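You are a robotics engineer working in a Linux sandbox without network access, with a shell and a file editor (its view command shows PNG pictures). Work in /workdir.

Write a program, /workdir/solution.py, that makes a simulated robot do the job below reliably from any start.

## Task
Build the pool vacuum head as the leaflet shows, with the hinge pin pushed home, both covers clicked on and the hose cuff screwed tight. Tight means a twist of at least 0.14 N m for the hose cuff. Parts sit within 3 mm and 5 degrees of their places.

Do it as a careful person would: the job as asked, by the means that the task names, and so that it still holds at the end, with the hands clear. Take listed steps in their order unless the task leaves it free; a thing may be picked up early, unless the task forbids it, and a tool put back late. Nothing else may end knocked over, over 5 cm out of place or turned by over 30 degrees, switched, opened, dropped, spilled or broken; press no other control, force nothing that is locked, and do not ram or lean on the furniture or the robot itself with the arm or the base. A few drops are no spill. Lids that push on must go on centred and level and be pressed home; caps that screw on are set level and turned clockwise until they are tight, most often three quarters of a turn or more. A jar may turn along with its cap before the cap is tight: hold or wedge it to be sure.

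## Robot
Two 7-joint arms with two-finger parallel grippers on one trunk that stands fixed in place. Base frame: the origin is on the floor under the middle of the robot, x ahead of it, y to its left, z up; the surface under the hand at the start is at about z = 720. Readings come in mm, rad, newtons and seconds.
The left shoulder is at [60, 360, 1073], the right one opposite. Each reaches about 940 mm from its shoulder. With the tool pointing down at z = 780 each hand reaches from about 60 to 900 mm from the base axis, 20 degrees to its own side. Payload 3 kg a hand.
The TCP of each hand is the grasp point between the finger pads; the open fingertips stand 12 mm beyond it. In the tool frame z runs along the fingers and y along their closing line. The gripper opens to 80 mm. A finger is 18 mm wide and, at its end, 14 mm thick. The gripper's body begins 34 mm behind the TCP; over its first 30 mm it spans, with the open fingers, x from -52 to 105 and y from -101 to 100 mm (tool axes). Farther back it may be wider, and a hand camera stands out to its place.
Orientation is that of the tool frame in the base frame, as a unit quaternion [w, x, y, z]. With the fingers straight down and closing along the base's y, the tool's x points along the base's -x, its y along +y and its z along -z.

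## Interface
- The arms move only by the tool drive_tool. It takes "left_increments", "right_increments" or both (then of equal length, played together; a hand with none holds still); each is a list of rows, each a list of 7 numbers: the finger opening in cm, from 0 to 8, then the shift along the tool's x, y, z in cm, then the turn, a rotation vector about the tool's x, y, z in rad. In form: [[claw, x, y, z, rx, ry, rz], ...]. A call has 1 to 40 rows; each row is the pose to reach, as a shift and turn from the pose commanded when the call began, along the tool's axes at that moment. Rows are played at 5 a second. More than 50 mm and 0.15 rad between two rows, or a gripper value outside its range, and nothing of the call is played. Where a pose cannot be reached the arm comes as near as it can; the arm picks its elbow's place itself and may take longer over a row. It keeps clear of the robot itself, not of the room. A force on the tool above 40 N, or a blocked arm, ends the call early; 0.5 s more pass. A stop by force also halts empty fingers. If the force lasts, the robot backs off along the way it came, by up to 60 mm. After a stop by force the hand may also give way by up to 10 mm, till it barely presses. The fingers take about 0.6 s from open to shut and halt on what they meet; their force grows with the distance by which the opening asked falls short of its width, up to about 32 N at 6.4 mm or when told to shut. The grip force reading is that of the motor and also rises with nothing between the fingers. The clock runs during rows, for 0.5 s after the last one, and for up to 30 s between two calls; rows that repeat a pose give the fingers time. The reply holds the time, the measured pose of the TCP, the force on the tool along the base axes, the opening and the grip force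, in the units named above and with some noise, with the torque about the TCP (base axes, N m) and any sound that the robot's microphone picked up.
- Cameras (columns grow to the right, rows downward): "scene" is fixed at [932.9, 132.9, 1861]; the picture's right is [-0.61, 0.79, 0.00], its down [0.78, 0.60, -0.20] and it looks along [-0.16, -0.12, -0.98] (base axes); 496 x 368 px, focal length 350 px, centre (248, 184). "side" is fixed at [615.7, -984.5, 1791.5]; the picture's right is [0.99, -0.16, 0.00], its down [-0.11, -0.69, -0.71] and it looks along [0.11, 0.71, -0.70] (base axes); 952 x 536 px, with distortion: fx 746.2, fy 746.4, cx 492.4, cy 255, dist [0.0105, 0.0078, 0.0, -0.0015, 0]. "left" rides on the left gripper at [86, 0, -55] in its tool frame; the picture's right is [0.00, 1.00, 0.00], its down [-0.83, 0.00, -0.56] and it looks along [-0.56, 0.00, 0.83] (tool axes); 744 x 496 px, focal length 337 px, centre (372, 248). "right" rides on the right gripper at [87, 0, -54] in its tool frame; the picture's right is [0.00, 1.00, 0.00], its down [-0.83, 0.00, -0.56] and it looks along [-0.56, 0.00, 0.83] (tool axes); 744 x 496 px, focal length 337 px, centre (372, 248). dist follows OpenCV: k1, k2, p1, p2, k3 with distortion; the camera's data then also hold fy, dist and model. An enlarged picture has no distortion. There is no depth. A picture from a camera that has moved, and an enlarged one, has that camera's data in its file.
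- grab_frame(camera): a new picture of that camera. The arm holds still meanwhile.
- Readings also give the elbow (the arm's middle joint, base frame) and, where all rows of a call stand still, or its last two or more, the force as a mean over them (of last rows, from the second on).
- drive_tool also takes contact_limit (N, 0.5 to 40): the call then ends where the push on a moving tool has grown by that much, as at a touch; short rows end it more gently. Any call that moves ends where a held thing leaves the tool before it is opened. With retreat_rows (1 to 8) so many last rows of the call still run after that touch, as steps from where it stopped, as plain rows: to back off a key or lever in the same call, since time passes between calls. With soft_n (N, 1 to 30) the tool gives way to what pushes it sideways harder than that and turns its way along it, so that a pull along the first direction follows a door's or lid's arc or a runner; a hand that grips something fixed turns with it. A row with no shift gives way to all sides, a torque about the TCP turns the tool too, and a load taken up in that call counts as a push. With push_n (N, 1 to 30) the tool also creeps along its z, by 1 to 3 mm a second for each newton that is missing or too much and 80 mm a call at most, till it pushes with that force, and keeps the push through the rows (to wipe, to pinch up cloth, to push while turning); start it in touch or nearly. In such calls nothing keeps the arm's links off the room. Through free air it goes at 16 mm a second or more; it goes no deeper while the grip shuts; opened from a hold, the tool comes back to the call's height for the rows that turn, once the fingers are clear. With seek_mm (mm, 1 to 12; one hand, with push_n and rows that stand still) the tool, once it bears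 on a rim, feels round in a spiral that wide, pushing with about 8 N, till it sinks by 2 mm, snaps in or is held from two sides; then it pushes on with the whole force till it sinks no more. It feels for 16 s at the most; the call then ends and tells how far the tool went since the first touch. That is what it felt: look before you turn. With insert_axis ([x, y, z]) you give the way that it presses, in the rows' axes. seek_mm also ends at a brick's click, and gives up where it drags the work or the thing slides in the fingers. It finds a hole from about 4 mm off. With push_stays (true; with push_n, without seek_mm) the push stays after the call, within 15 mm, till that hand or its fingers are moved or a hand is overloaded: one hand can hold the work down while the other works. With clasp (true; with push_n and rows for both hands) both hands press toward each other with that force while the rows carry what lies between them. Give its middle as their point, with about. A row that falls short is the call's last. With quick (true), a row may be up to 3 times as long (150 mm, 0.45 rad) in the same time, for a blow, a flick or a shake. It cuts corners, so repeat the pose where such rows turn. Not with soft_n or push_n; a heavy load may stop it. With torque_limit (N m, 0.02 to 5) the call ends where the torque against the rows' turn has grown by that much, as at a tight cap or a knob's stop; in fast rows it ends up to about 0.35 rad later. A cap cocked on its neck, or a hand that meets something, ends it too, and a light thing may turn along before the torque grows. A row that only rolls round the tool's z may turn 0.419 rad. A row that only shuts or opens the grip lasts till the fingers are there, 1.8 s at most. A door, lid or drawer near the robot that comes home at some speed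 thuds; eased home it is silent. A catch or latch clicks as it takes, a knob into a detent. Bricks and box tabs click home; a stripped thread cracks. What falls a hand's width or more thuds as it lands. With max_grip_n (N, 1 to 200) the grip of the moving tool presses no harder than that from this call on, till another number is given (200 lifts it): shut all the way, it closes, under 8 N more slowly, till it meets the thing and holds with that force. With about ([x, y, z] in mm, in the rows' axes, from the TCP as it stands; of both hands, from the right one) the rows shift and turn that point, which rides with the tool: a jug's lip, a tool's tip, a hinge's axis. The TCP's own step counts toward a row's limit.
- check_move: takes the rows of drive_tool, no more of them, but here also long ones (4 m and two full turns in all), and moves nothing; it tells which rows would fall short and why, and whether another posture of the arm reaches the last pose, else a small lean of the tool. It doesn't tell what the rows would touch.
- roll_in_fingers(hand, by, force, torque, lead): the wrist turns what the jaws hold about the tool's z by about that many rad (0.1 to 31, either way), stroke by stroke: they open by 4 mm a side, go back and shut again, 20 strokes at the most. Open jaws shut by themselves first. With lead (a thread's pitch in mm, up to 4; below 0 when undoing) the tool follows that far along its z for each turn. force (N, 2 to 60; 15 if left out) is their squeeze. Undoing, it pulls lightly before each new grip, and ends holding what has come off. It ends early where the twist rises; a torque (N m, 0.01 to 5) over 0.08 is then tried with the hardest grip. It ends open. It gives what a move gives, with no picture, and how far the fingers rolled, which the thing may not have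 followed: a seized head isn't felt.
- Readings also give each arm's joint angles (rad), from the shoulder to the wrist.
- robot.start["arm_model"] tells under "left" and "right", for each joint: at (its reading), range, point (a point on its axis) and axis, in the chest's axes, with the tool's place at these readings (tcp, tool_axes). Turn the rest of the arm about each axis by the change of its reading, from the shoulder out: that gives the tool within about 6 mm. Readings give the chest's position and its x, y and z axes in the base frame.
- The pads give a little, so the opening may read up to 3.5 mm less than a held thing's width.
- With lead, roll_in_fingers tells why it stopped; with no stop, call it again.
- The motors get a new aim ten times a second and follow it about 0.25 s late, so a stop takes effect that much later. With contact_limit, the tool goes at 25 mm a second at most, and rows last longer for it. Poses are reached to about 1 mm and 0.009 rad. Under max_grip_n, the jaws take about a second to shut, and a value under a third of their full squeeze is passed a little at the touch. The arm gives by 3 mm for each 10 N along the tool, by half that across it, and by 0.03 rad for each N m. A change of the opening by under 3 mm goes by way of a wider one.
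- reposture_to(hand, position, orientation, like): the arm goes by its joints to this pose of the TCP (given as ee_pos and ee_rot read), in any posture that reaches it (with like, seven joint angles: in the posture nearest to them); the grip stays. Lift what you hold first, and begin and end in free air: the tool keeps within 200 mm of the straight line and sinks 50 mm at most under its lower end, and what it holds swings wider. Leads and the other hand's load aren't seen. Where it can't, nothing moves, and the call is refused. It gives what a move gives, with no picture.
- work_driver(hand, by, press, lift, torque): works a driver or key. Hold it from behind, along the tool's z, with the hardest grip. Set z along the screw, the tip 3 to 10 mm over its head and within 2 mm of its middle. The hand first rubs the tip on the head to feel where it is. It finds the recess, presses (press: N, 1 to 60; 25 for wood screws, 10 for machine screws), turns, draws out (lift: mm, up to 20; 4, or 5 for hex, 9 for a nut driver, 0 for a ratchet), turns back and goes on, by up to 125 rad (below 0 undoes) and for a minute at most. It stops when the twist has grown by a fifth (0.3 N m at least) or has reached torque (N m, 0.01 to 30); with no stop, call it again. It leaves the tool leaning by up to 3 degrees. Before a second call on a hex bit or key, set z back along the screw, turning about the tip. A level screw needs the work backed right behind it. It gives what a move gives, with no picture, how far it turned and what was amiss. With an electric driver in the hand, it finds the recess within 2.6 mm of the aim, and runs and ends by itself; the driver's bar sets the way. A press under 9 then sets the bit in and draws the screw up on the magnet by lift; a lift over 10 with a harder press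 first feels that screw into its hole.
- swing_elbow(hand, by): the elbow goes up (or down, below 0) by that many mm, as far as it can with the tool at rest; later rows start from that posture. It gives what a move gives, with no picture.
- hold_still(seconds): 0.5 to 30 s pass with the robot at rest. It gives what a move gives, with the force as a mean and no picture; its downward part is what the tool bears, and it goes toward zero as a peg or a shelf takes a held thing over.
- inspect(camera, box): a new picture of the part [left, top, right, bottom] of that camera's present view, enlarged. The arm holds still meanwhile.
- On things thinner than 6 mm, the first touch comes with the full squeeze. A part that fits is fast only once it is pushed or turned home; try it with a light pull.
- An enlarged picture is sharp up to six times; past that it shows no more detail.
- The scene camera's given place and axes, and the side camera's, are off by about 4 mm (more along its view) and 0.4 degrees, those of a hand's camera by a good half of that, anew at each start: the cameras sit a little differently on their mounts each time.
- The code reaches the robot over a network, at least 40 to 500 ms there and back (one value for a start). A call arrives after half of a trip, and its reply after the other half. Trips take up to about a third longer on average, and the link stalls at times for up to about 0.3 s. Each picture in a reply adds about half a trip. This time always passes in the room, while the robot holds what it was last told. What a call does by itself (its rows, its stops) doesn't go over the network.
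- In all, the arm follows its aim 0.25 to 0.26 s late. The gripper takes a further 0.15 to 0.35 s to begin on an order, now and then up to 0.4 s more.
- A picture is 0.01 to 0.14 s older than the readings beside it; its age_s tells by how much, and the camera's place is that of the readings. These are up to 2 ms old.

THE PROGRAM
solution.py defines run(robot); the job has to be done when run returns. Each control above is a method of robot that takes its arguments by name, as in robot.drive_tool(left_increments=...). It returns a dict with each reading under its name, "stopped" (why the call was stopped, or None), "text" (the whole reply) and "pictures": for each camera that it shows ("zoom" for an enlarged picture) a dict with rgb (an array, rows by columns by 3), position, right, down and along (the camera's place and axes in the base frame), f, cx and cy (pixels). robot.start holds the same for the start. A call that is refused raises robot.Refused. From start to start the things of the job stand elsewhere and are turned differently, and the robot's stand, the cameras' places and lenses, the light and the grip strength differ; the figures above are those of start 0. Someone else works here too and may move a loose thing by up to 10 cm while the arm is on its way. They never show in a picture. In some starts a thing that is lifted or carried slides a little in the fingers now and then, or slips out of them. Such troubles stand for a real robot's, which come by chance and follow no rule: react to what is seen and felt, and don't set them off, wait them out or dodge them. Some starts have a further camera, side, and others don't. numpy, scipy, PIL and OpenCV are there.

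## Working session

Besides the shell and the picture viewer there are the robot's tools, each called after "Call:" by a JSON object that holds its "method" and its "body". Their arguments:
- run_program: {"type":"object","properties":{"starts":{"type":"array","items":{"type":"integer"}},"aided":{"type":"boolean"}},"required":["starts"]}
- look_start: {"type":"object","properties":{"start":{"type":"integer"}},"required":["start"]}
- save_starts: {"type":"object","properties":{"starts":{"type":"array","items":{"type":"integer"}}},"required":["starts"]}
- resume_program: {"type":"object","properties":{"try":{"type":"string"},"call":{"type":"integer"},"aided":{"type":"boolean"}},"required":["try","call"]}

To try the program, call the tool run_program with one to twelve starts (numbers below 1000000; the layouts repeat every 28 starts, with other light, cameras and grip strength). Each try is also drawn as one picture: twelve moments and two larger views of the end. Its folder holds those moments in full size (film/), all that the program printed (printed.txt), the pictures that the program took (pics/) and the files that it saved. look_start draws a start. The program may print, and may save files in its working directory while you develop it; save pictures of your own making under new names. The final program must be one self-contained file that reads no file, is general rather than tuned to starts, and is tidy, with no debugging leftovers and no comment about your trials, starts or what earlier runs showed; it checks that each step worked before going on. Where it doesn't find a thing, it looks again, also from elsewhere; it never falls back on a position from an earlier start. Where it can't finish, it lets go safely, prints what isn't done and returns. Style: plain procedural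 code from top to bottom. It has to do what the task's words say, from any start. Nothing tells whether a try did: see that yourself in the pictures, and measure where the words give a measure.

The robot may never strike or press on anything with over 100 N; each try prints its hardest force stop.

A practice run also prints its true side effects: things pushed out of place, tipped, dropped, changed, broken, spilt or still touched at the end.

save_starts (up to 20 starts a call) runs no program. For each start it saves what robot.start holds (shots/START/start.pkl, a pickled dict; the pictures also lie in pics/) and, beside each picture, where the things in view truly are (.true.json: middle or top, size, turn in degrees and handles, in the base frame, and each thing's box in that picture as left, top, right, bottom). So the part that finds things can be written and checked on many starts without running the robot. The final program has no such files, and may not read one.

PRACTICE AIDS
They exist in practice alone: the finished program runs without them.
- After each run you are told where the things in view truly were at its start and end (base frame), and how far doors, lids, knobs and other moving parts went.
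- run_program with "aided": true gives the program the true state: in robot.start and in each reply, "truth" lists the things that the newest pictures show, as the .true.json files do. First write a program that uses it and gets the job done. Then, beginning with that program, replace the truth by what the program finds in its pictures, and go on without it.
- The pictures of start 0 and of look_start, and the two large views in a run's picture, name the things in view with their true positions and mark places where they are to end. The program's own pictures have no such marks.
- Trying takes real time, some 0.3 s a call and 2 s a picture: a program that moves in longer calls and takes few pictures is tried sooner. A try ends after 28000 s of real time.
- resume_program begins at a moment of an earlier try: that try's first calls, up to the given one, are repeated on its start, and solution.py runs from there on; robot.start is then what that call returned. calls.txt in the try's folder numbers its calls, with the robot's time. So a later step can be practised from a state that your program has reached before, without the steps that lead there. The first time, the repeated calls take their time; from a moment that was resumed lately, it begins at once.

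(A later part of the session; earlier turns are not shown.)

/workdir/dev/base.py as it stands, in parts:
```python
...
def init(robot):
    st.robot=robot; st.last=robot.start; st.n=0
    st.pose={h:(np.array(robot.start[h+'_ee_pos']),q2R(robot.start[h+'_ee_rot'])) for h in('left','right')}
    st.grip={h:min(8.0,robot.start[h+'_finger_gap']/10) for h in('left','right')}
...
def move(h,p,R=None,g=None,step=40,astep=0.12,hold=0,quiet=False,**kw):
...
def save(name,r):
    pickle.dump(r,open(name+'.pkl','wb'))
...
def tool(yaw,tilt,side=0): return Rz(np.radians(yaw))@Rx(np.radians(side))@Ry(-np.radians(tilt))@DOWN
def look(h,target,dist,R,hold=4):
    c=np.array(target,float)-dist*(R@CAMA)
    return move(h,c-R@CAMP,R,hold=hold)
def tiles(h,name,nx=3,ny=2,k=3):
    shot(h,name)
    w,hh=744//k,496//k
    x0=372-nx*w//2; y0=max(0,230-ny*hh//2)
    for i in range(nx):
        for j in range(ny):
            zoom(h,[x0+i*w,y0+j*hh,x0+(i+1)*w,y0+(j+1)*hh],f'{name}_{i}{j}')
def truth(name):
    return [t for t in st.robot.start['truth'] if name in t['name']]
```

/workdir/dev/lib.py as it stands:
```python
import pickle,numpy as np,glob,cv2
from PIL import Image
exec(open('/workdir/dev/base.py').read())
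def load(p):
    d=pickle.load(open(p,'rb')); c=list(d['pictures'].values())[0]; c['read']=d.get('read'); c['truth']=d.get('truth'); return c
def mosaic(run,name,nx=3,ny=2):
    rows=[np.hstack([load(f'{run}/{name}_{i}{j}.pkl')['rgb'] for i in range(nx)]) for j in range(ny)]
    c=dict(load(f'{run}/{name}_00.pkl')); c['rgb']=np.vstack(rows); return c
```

View /workdir/dev/v0.png

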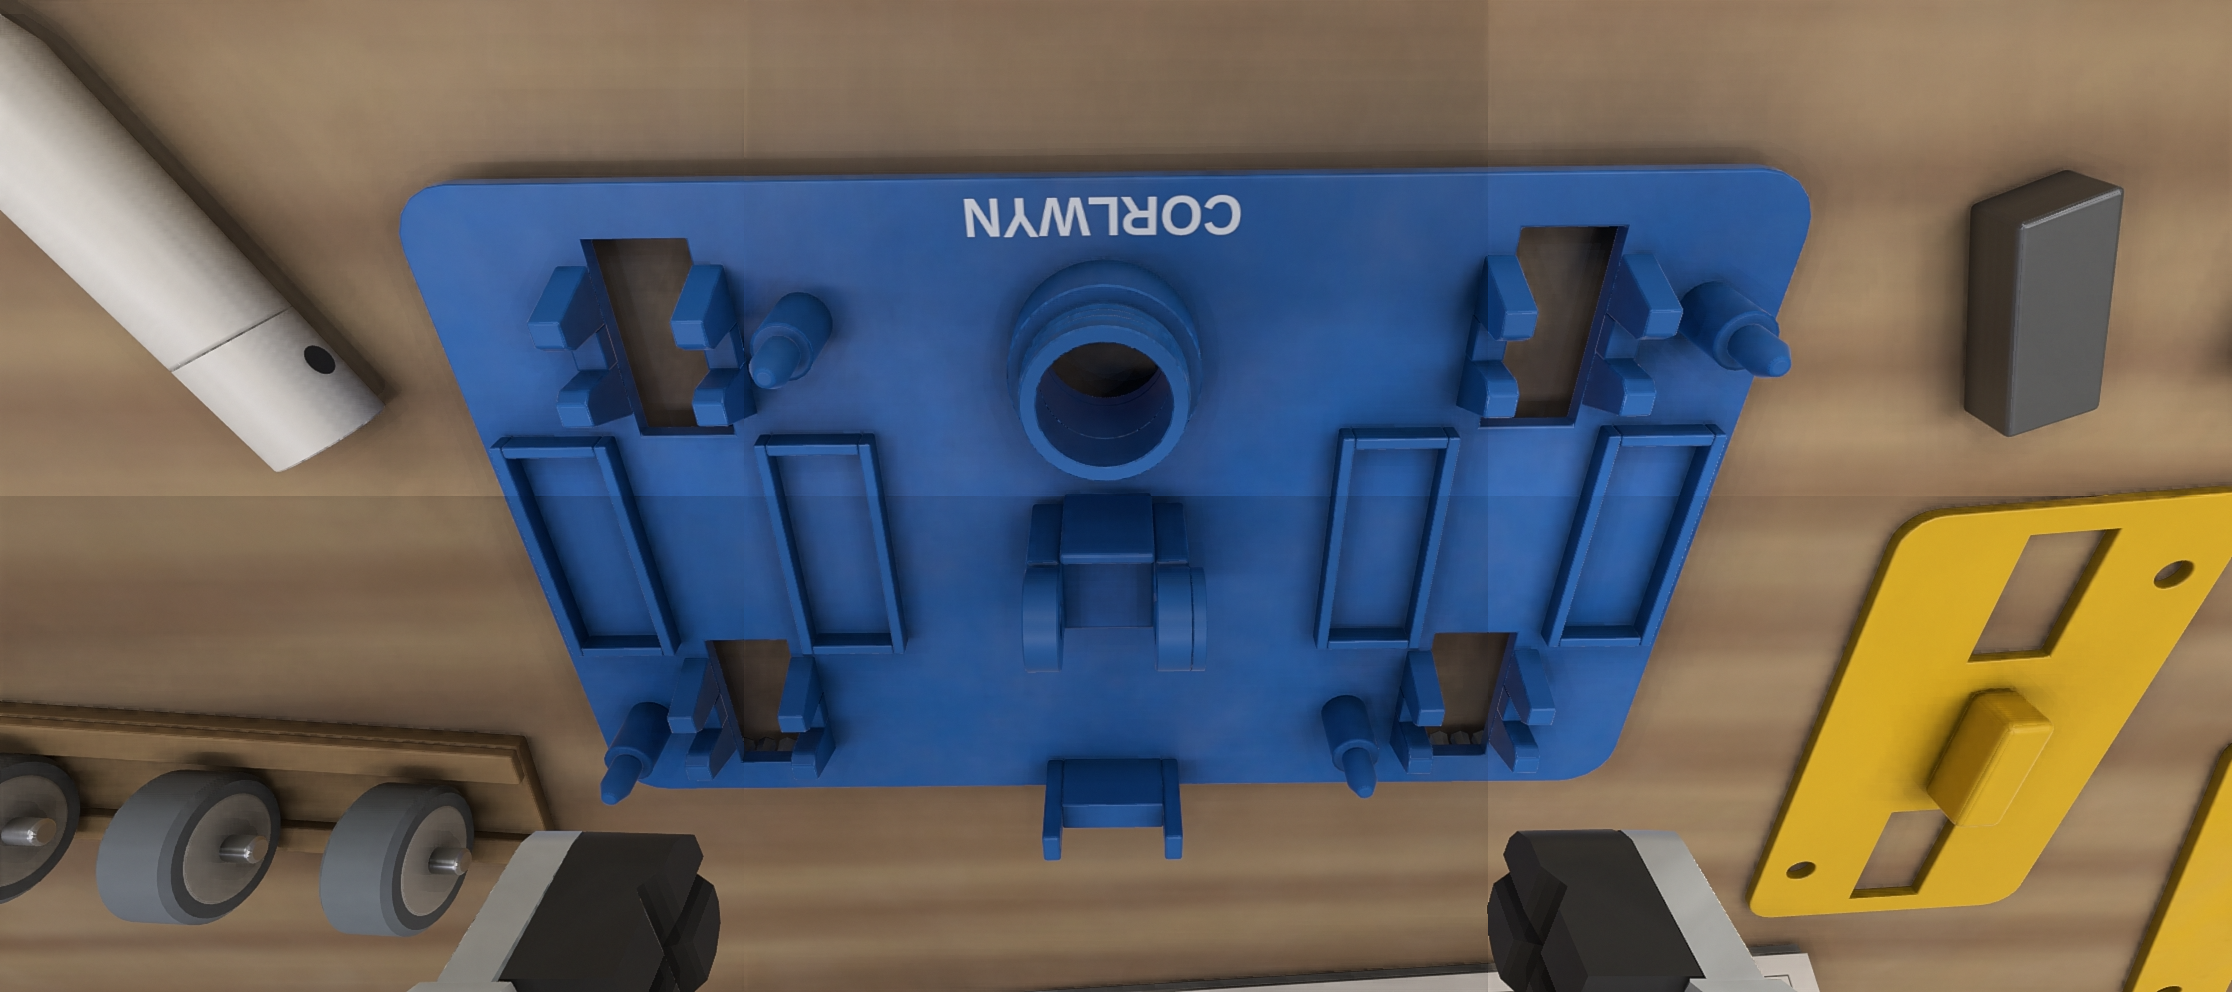

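View /workdir/dev/v4.png

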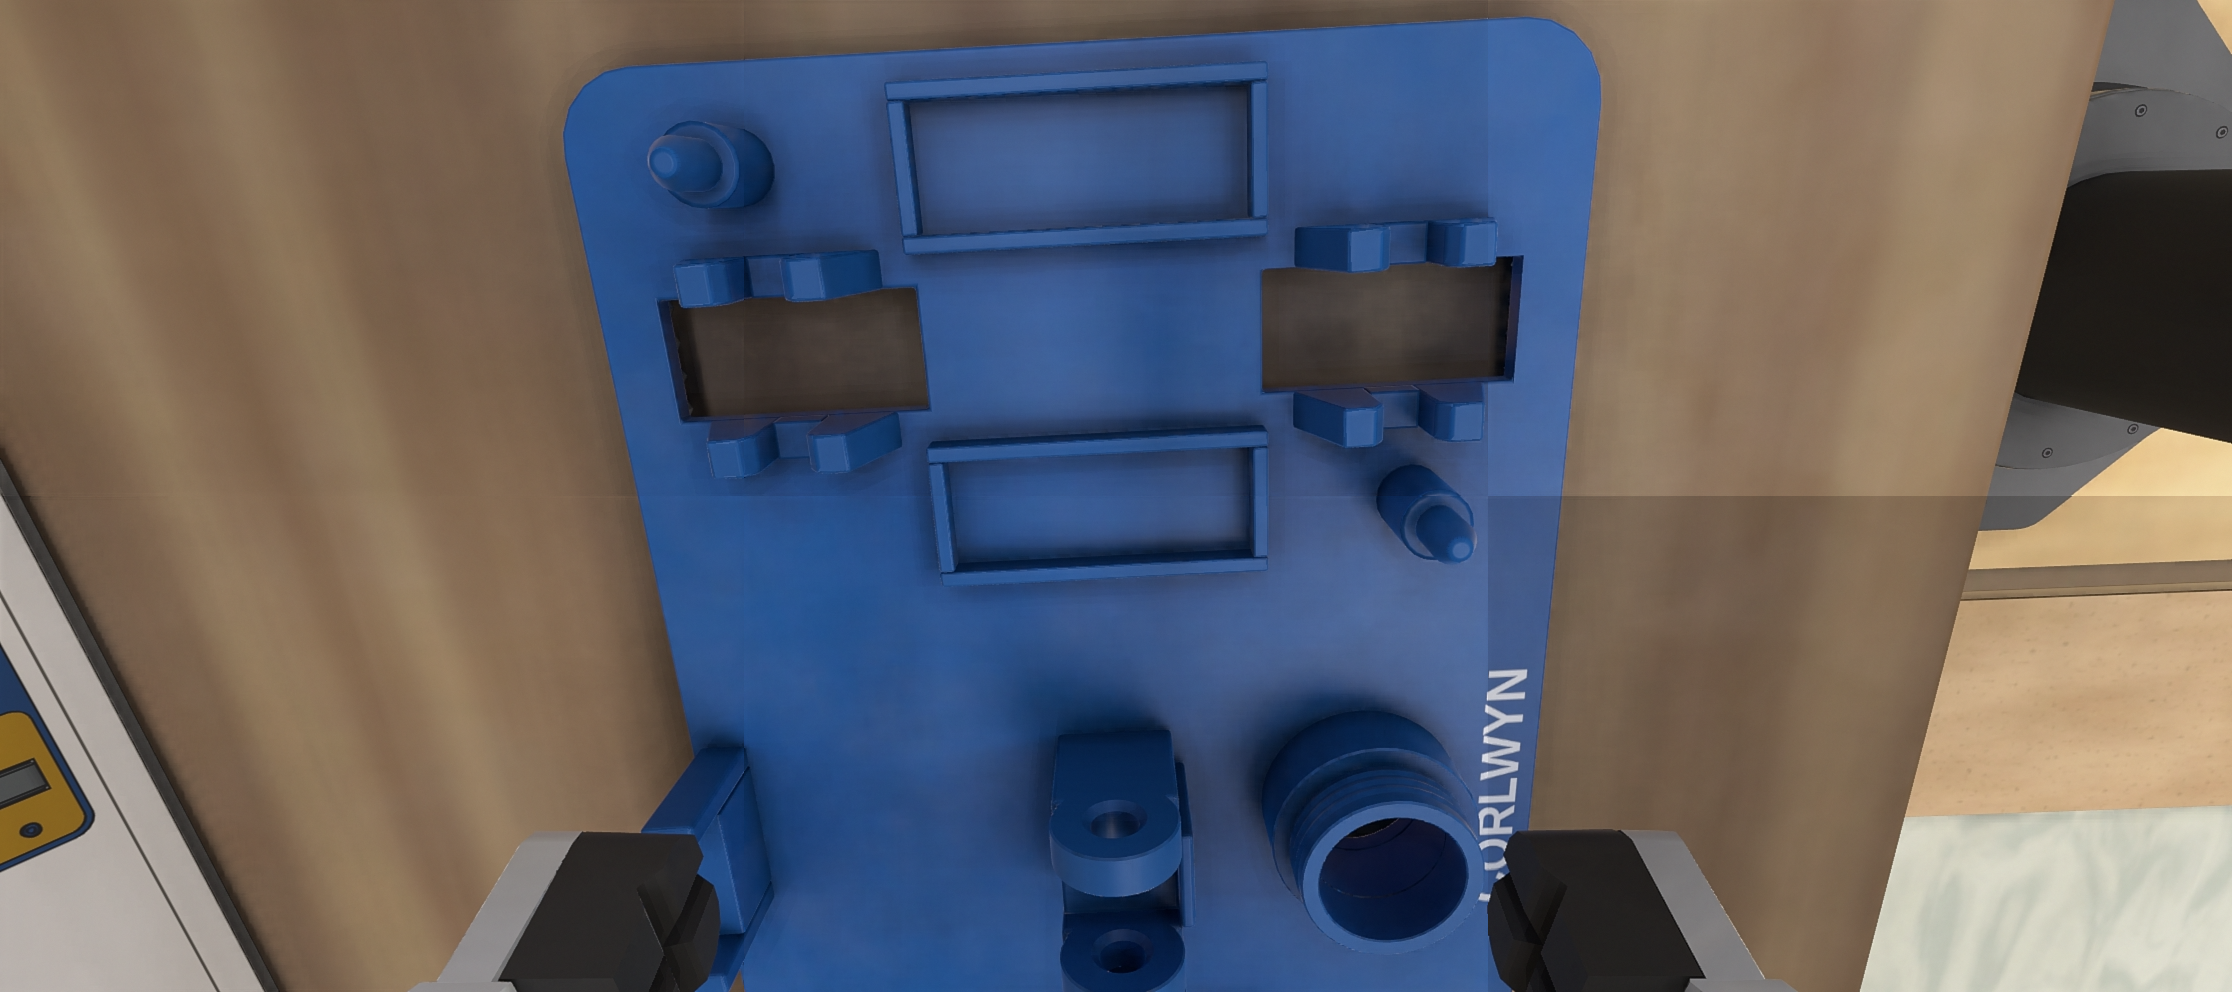

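View /workdir/dev/v5.png

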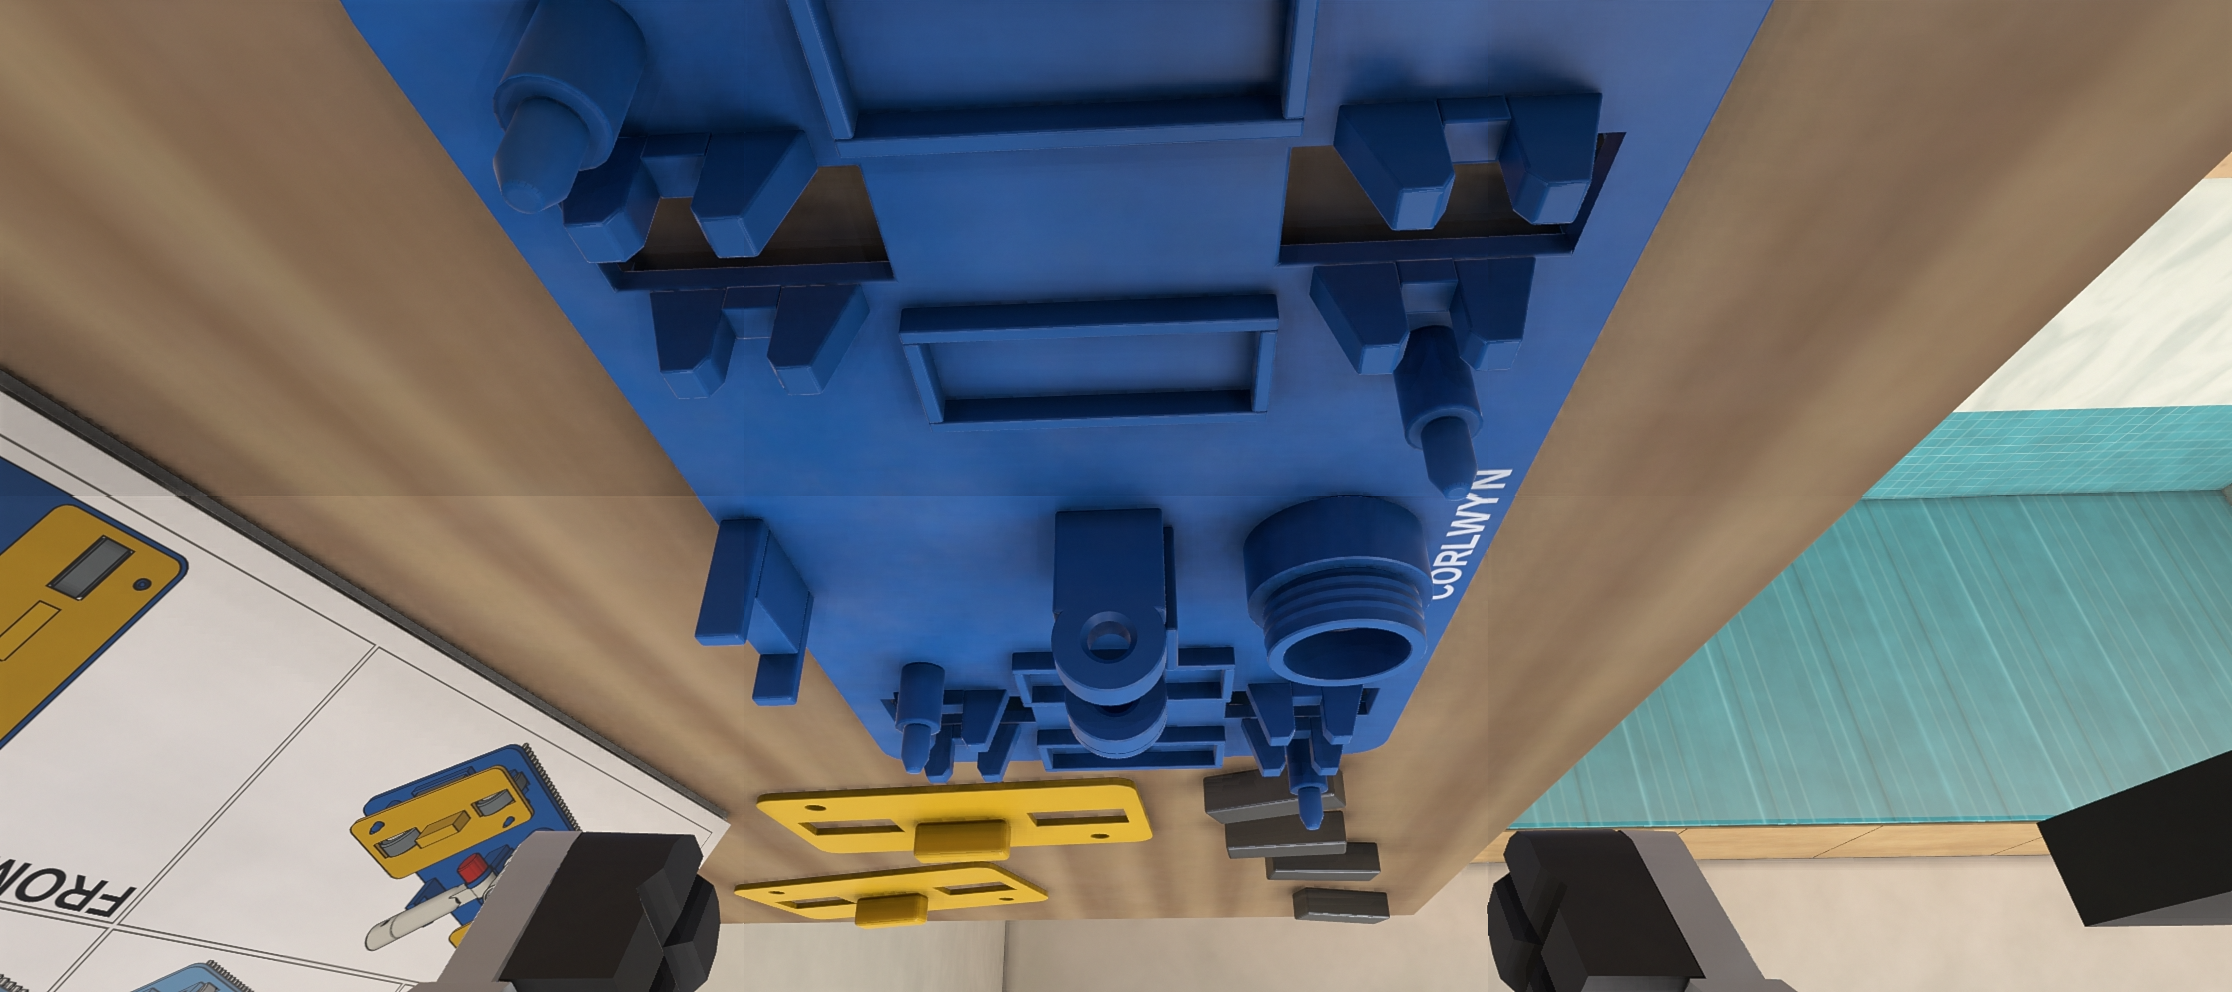

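View /workdir/dev/v8.png

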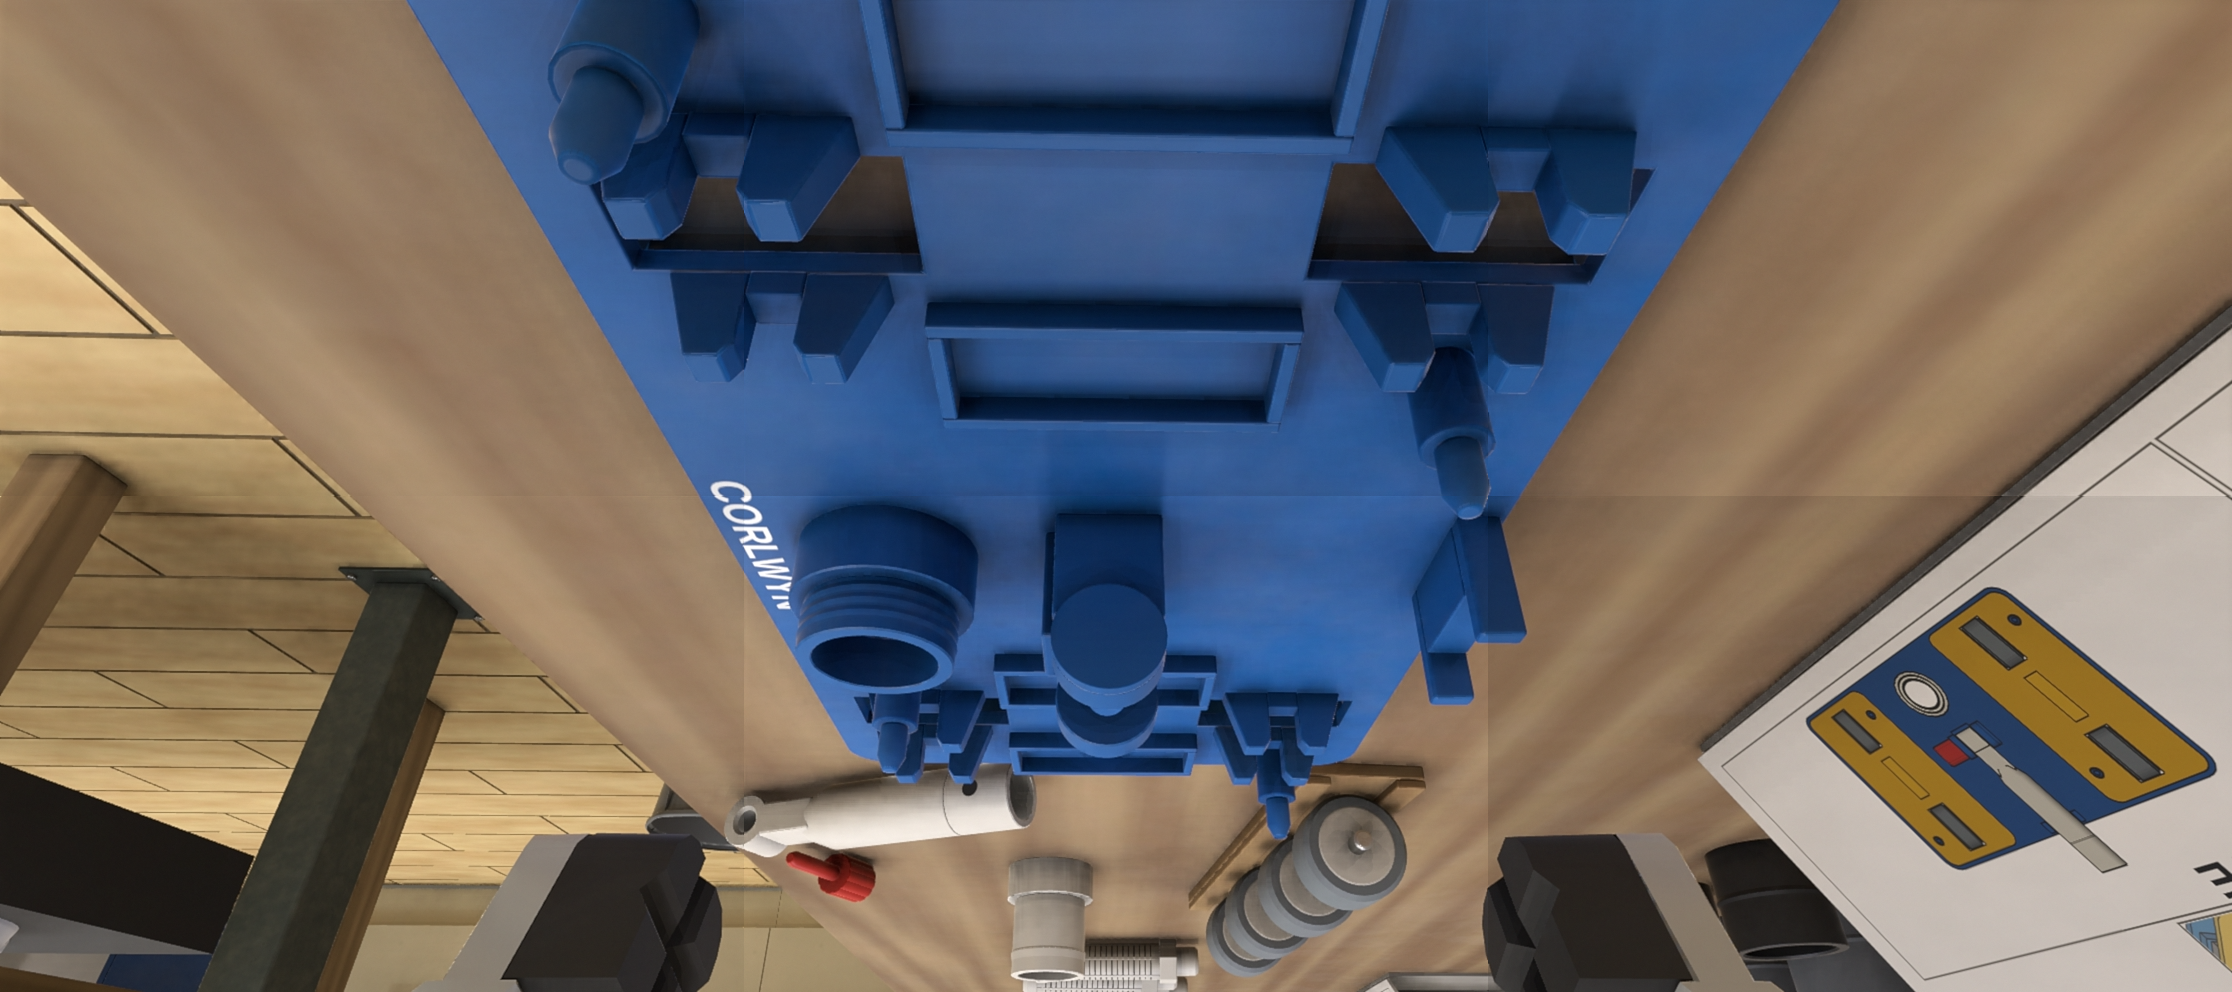

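View /workdir/dev/v2.png

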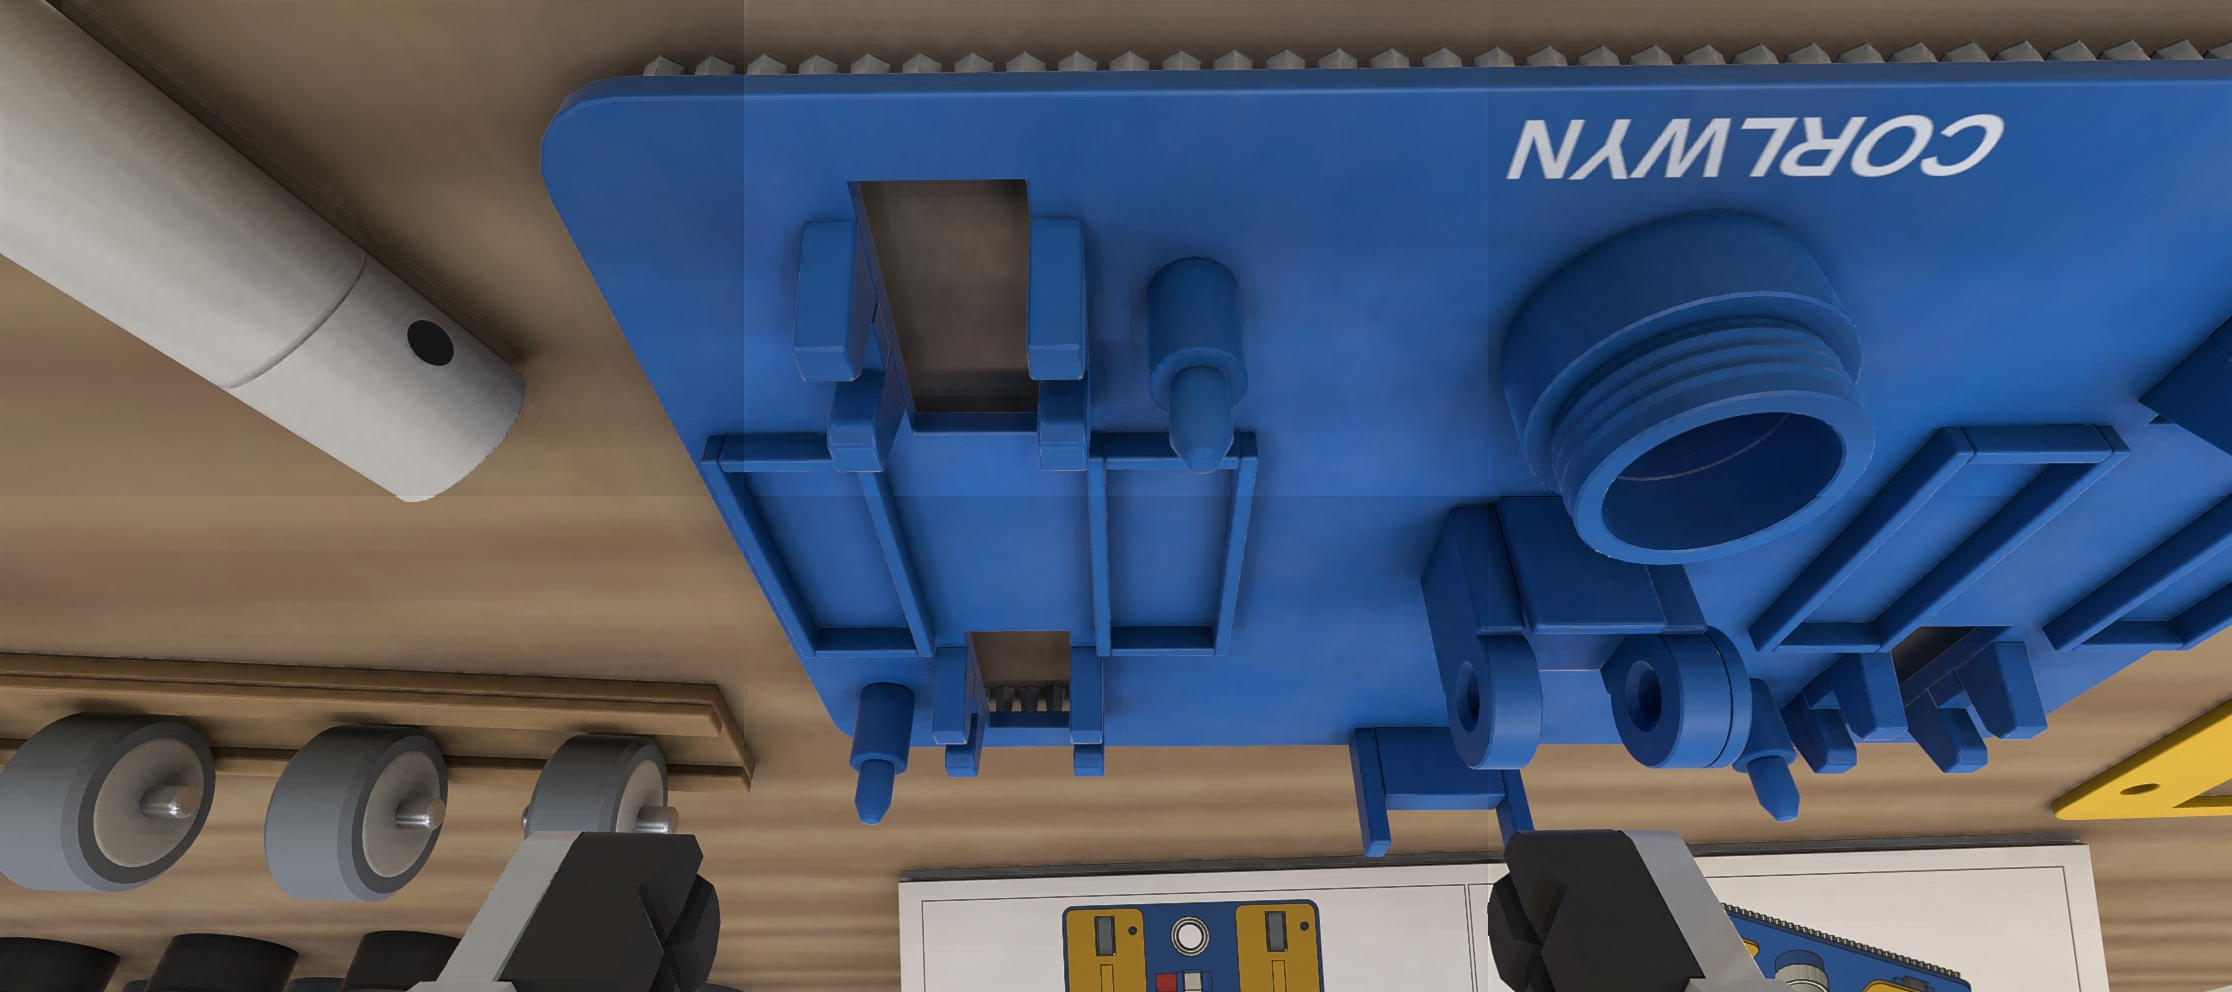

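```bash
cd /workdir; cat > dev/e3.py <<'E'
def run(robot):
    init(robot)
    C=lambda n,i=0: np.array(truth(n)[i]['centre'])
    H=C('handle'); Pn=C('pin'); Cf=C('cuff'); W=C('wheel',1)
    W=[np.array(t['centre']) for t in truth('head wheel')]
    move('right',[500,-350,950],tool(0,0))
    look('right',H,190,tool(0,-25)); tiles('right','h0')
    look('right',H,190,tool(88,-15)); tiles('right','h1')
    look('right',H,190,tool(88,25)); tiles('right','h2')
    look('right',H,190,tool(24,15)); tiles('right','h3')
    look('right',Pn,150,tool(24,-25)); tiles('right','p0',1,1)
    look('right',Pn,160,tool(24,15)); tiles('right','p1',1,1)
    look('right',Pn,160,tool(88,0)); tiles('right','p2',1,1)
    look('right',Cf,180,tool(0,-15)); tiles('right','c0',1,2)
    look('right',Cf,180,tool(0,25)); tiles('right','c1',1,2)
    look('right',Cf,180,tool(60,20)); tiles('right','c2',1,2)
    look('right',W[2],190,tool(-6,15)); tiles('right','w0')
    look('right',W[2],190,tool(-6,-5)); tiles('right','w1')
    look('right',W[3],190,tool(60,15)); tiles('right','w2')
    move('right',[600,-350,950],tool(0,0))
    K=C('cover',1); B=C('ballast',2)
    look('left',K,200,tool(0,-10)); tiles('left','k0')
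    look('left',K,200,tool(0,25)); tiles('left','k1')
    look('left',K,200,tool(-85,0)); tiles('left','k2')
    look('left',K,200,tool(-85,28)); tiles('left','k3')
    look('left',B,200,tool(0,-25)); tiles('left','b0')
E
cat dev/base.py dev/e3.py > solution.py
```

```text
(no output)
```

Call:
{"method": "run_program", "body": {"starts": [3], "aided": true}}

```text
start 3: the program ran to its end; ended at 106 s after 119 calls; force stops 0; side effects: none; picture: runs/005_start3/film.png
truly, at the start (base frame, mm): vacuum head plate middle [741.0, 26.0, 749.0], turned -89.0 degrees; pole handle middle [648.0, -188.0, 733.0], turned -66.0 degrees; hinge pin middle [604.0, -304.0, 730.0], turned -64.0 degrees; vacuum head wheel middle [847.0, -189.0, 748.0], turned -96.0 degrees; ballast weight middle [619.0, 473.0, 728.0], turned -109.0 degrees; vacuum head wheel middle [841.0, -248.0, 748.0], turned -96.0 degrees; ballast weight middle [646.0, 359.0, 728.0], turned -96.0 degrees; vacuum head wheel middle [833.0, -308.0, 748.0], turned -96.0 degrees; ballast weight middle [670.0, 306.0, 728.0], turned -82.0 degrees; vacuum head wheel middle [830.0, -368.0, 748.0], turned -96.0 degrees; ballast weight middle [682.0, 238.0, 728.0], turned -66.0 degrees; wheel cover middle [892.0, 448.0, 730.0], turned -72.0 degrees; wheel cover middle [823.0, 292.0, 730.0], turned -85.0 degrees; hose cuff middle [719.0, -334.0, 748.0], turned -66.0 degrees
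truly, at the end (base frame, mm): vacuum head plate middle [741.0, 26.0, 749.0], turned -89.0 degrees; pole handle middle [648.0, -188.0, 733.0], turned -66.0 degrees; hinge pin middle [604.0, -304.0, 730.0], turned -64.0 degrees; vacuum head wheel middle [847.0, -189.0, 748.0], turned -96.0 degrees; ballast weight middle [619.0, 473.0, 728.0], turned -109.0 degrees; vacuum head wheel middle [841.0, -248.0, 748.0], turned -96.0 degrees; ballast weight middle [646.0, 359.0, 728.0], turned -96.0 degrees; vacuum head wheel middle [833.0, -308.0, 748.0], turned -96.0 degrees; ballast weight middle [670.0, 306.0, 728.0], turned -82.0 degrees; vacuum head wheel middle [830.0, -368.0, 748.0], turned -96.0 degrees; ballast weight middle [682.0, 238.0, 728.0], turned -66.0 degrees; wheel cover middle [892.0, 448.0, 730.0], turned -72.0 degrees; wheel cover middle [823.0, 292.0, 730.0], turned -85.0 degrees; hose cuff middle [719.0, -334.0, 748.0], turned -66.0 degrees; slotted lateral middle [761.0, -552.0, 734.0], turned -87.0 degrees; wheel rest middle [837.0, -278.0, 725.0], turned -96.0 degrees
-> [ 500. -350.  950.] err [-0.7 -1.5  0. ] ang 0.0 None F [0.0, -0.2, -0.7] T [0.01, 0.0, 0.0] gap 79.8 0.1 []
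right -> [ 672.  -188.   834.5] err [0.3  0.   0.02] ang 0.0007 None F [0.3, -1.0, 0.1] T [0.02, 0.0, 0.01] gap 79.8 0.0 []
right -> [ 648.2 -182.   837.1] err [0.19 0.29 0.4 ] ang 0.0039 None F [0.2, 0.4, -0.5] T [-0.03, -0.02, -0.01] gap 79.8 0.1 []
right -> [ 645.8 -250.3  816.6] err [ 0.37  0.57 -0.11] ang 0.0047 None F [0.7, -0.3, -0.2] T [-0.02, -0.01, 0.01] gap 79.8 0.0 []
right -> [ 605.2 -207.1  826.2] err [0.8  0.45 0.54] ang 0.0071 None F [0.3, 0.4, -0.5] T [0.02, 0.0, 0.01] gap 79.8 0.0 []
right -> [ 631.8 -291.6  792. ] err [0.63 0.43 0.31] ang 0.0061 None F [0.4, -0.1, 0.9] T [0.02, 0.05, 0.02] gap 79.8 0.0 []
right -> [ 582.  -313.8  803.6] err [0.44 0.31 0.23] ang 0.0053 None F [-0.1, 0.0, 0.2] T [-0.01, -0.01, 0.0] gap 79.8 0.0 []
right -> [ 603.9 -308.3  807.3] err [0.15 0.17 0.9 ] ang 0.001 None F [-0.8, 0.2, 0.5] T [0.02, 0.01, -0.01] gap 79.8 0.0 []
right -> [ 728.3 -334.   842.7] err [0.7  0.7  0.14] ang 0.003 None F [-0.1, 0.8, -0.8] T [0.01, 0.01, 0.01] gap 79.8 0.1 []
right -> [ 665.3 -334.   826.5] err [ 0.32 -0.6   0.61] ang 0.0054 None F [0.1, 0.0, 0.6] T [-0.03, 0.0, 0.01] gap 79.8 0.1 []
right -> [ 695.7 -374.4  830.9] err [0.34 0.12 1.02] ang 0.0022 None F [0.2, -0.3, 0.8] T [0.01, 0.03, -0.01] gap 79.8 0.0 []
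right -> [ 786.4 -303.1  841.2] err [0.39 0.6  0.64] ang 0.0038 None F [-0.1, 0.6, -0.6] T [0.0, -0.02, 0.03] gap 79.8 0.0 []
right -> [ 820.9 -306.7  851.6] err [ 0.19 -0.47  0.54] ang 0.003 None F [0.3, -0.3, 0.3] T [0.01, 0.0, -0.01] gap 79.8 0.1 []
right -> [ 806.6 -408.6  841.2] err [ 0.12 -0.33  0.74] ang 0.0049 None F [-0.5, -0.7, 0.2] T [0.02, 0.01, 0.0] gap 79.8 0.0 []
right -> [ 600. -350.  950.] err [-0.2 -1.9  0.9] ang 0.0085 None F [0.2, 0.3, -1.1] T [0.03, 0.0, 0.02] gap 79.8 0.0 []
left -> [815.8 292.  843.3] err [-0.11  0.2  -0.15] ang 0.0028 None F [0.3, -0.4, -0.8] T [-0.01, 0.02, -0.02] gap 80.3 0.0 []
left -> [752.1 292.  818.7] err [ 0.2  -0.1   0.17] ang 0.0031 None F [-0.9, -0.2, -0.2] T [0.02, -0.02, 0.03] gap 80.3 0.0 []
left -> [820.7 318.7 840.4] err [0.03 0.74 0.22] ang 0.003 None F [0.0, -0.9, 0.0] T [-0.05, -0.01, 0.01] gap 80.3 0.0 []
left -> [816.4 367.2 814.9] err [ 0.08 -0.06  0.8 ] ang 0.0041 None F [-0.3, -0.4, 0.5] T [0.03, -0.02, 0.02] gap 80.3 0.1 []
left -> [692.4 306.  839.3] err [ 0.2   0.   -0.45] ang 0.0043 None F [0.1, -0.3, 0.1] T [0.0, 0.01, 0.02] gap 80.3 0.0 []
```

```bash
cd /workdir; python3 - <<'E'
exec(open('dev/lib.py').read())
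run='runs/005_start3'
for n in 'h0 h1 h2 h3 w0 w1 w2 k0 k1 k2 k3 b0'.split():
    Image.fromarray(mosaic(run,n)['rgb']).save(f'dev/{n}.png')
Image.fromarray(np.vstack([np.hstack([mosaic(run,n,1,1)['rgb'] for n in ['p0','p1','p2']]),np.hstack([mosaic(run,n,1,2)['rgb'] for n in ['c0','c1','c2']])])).save('dev/pc.png')
E
```

```text
(no output)
```

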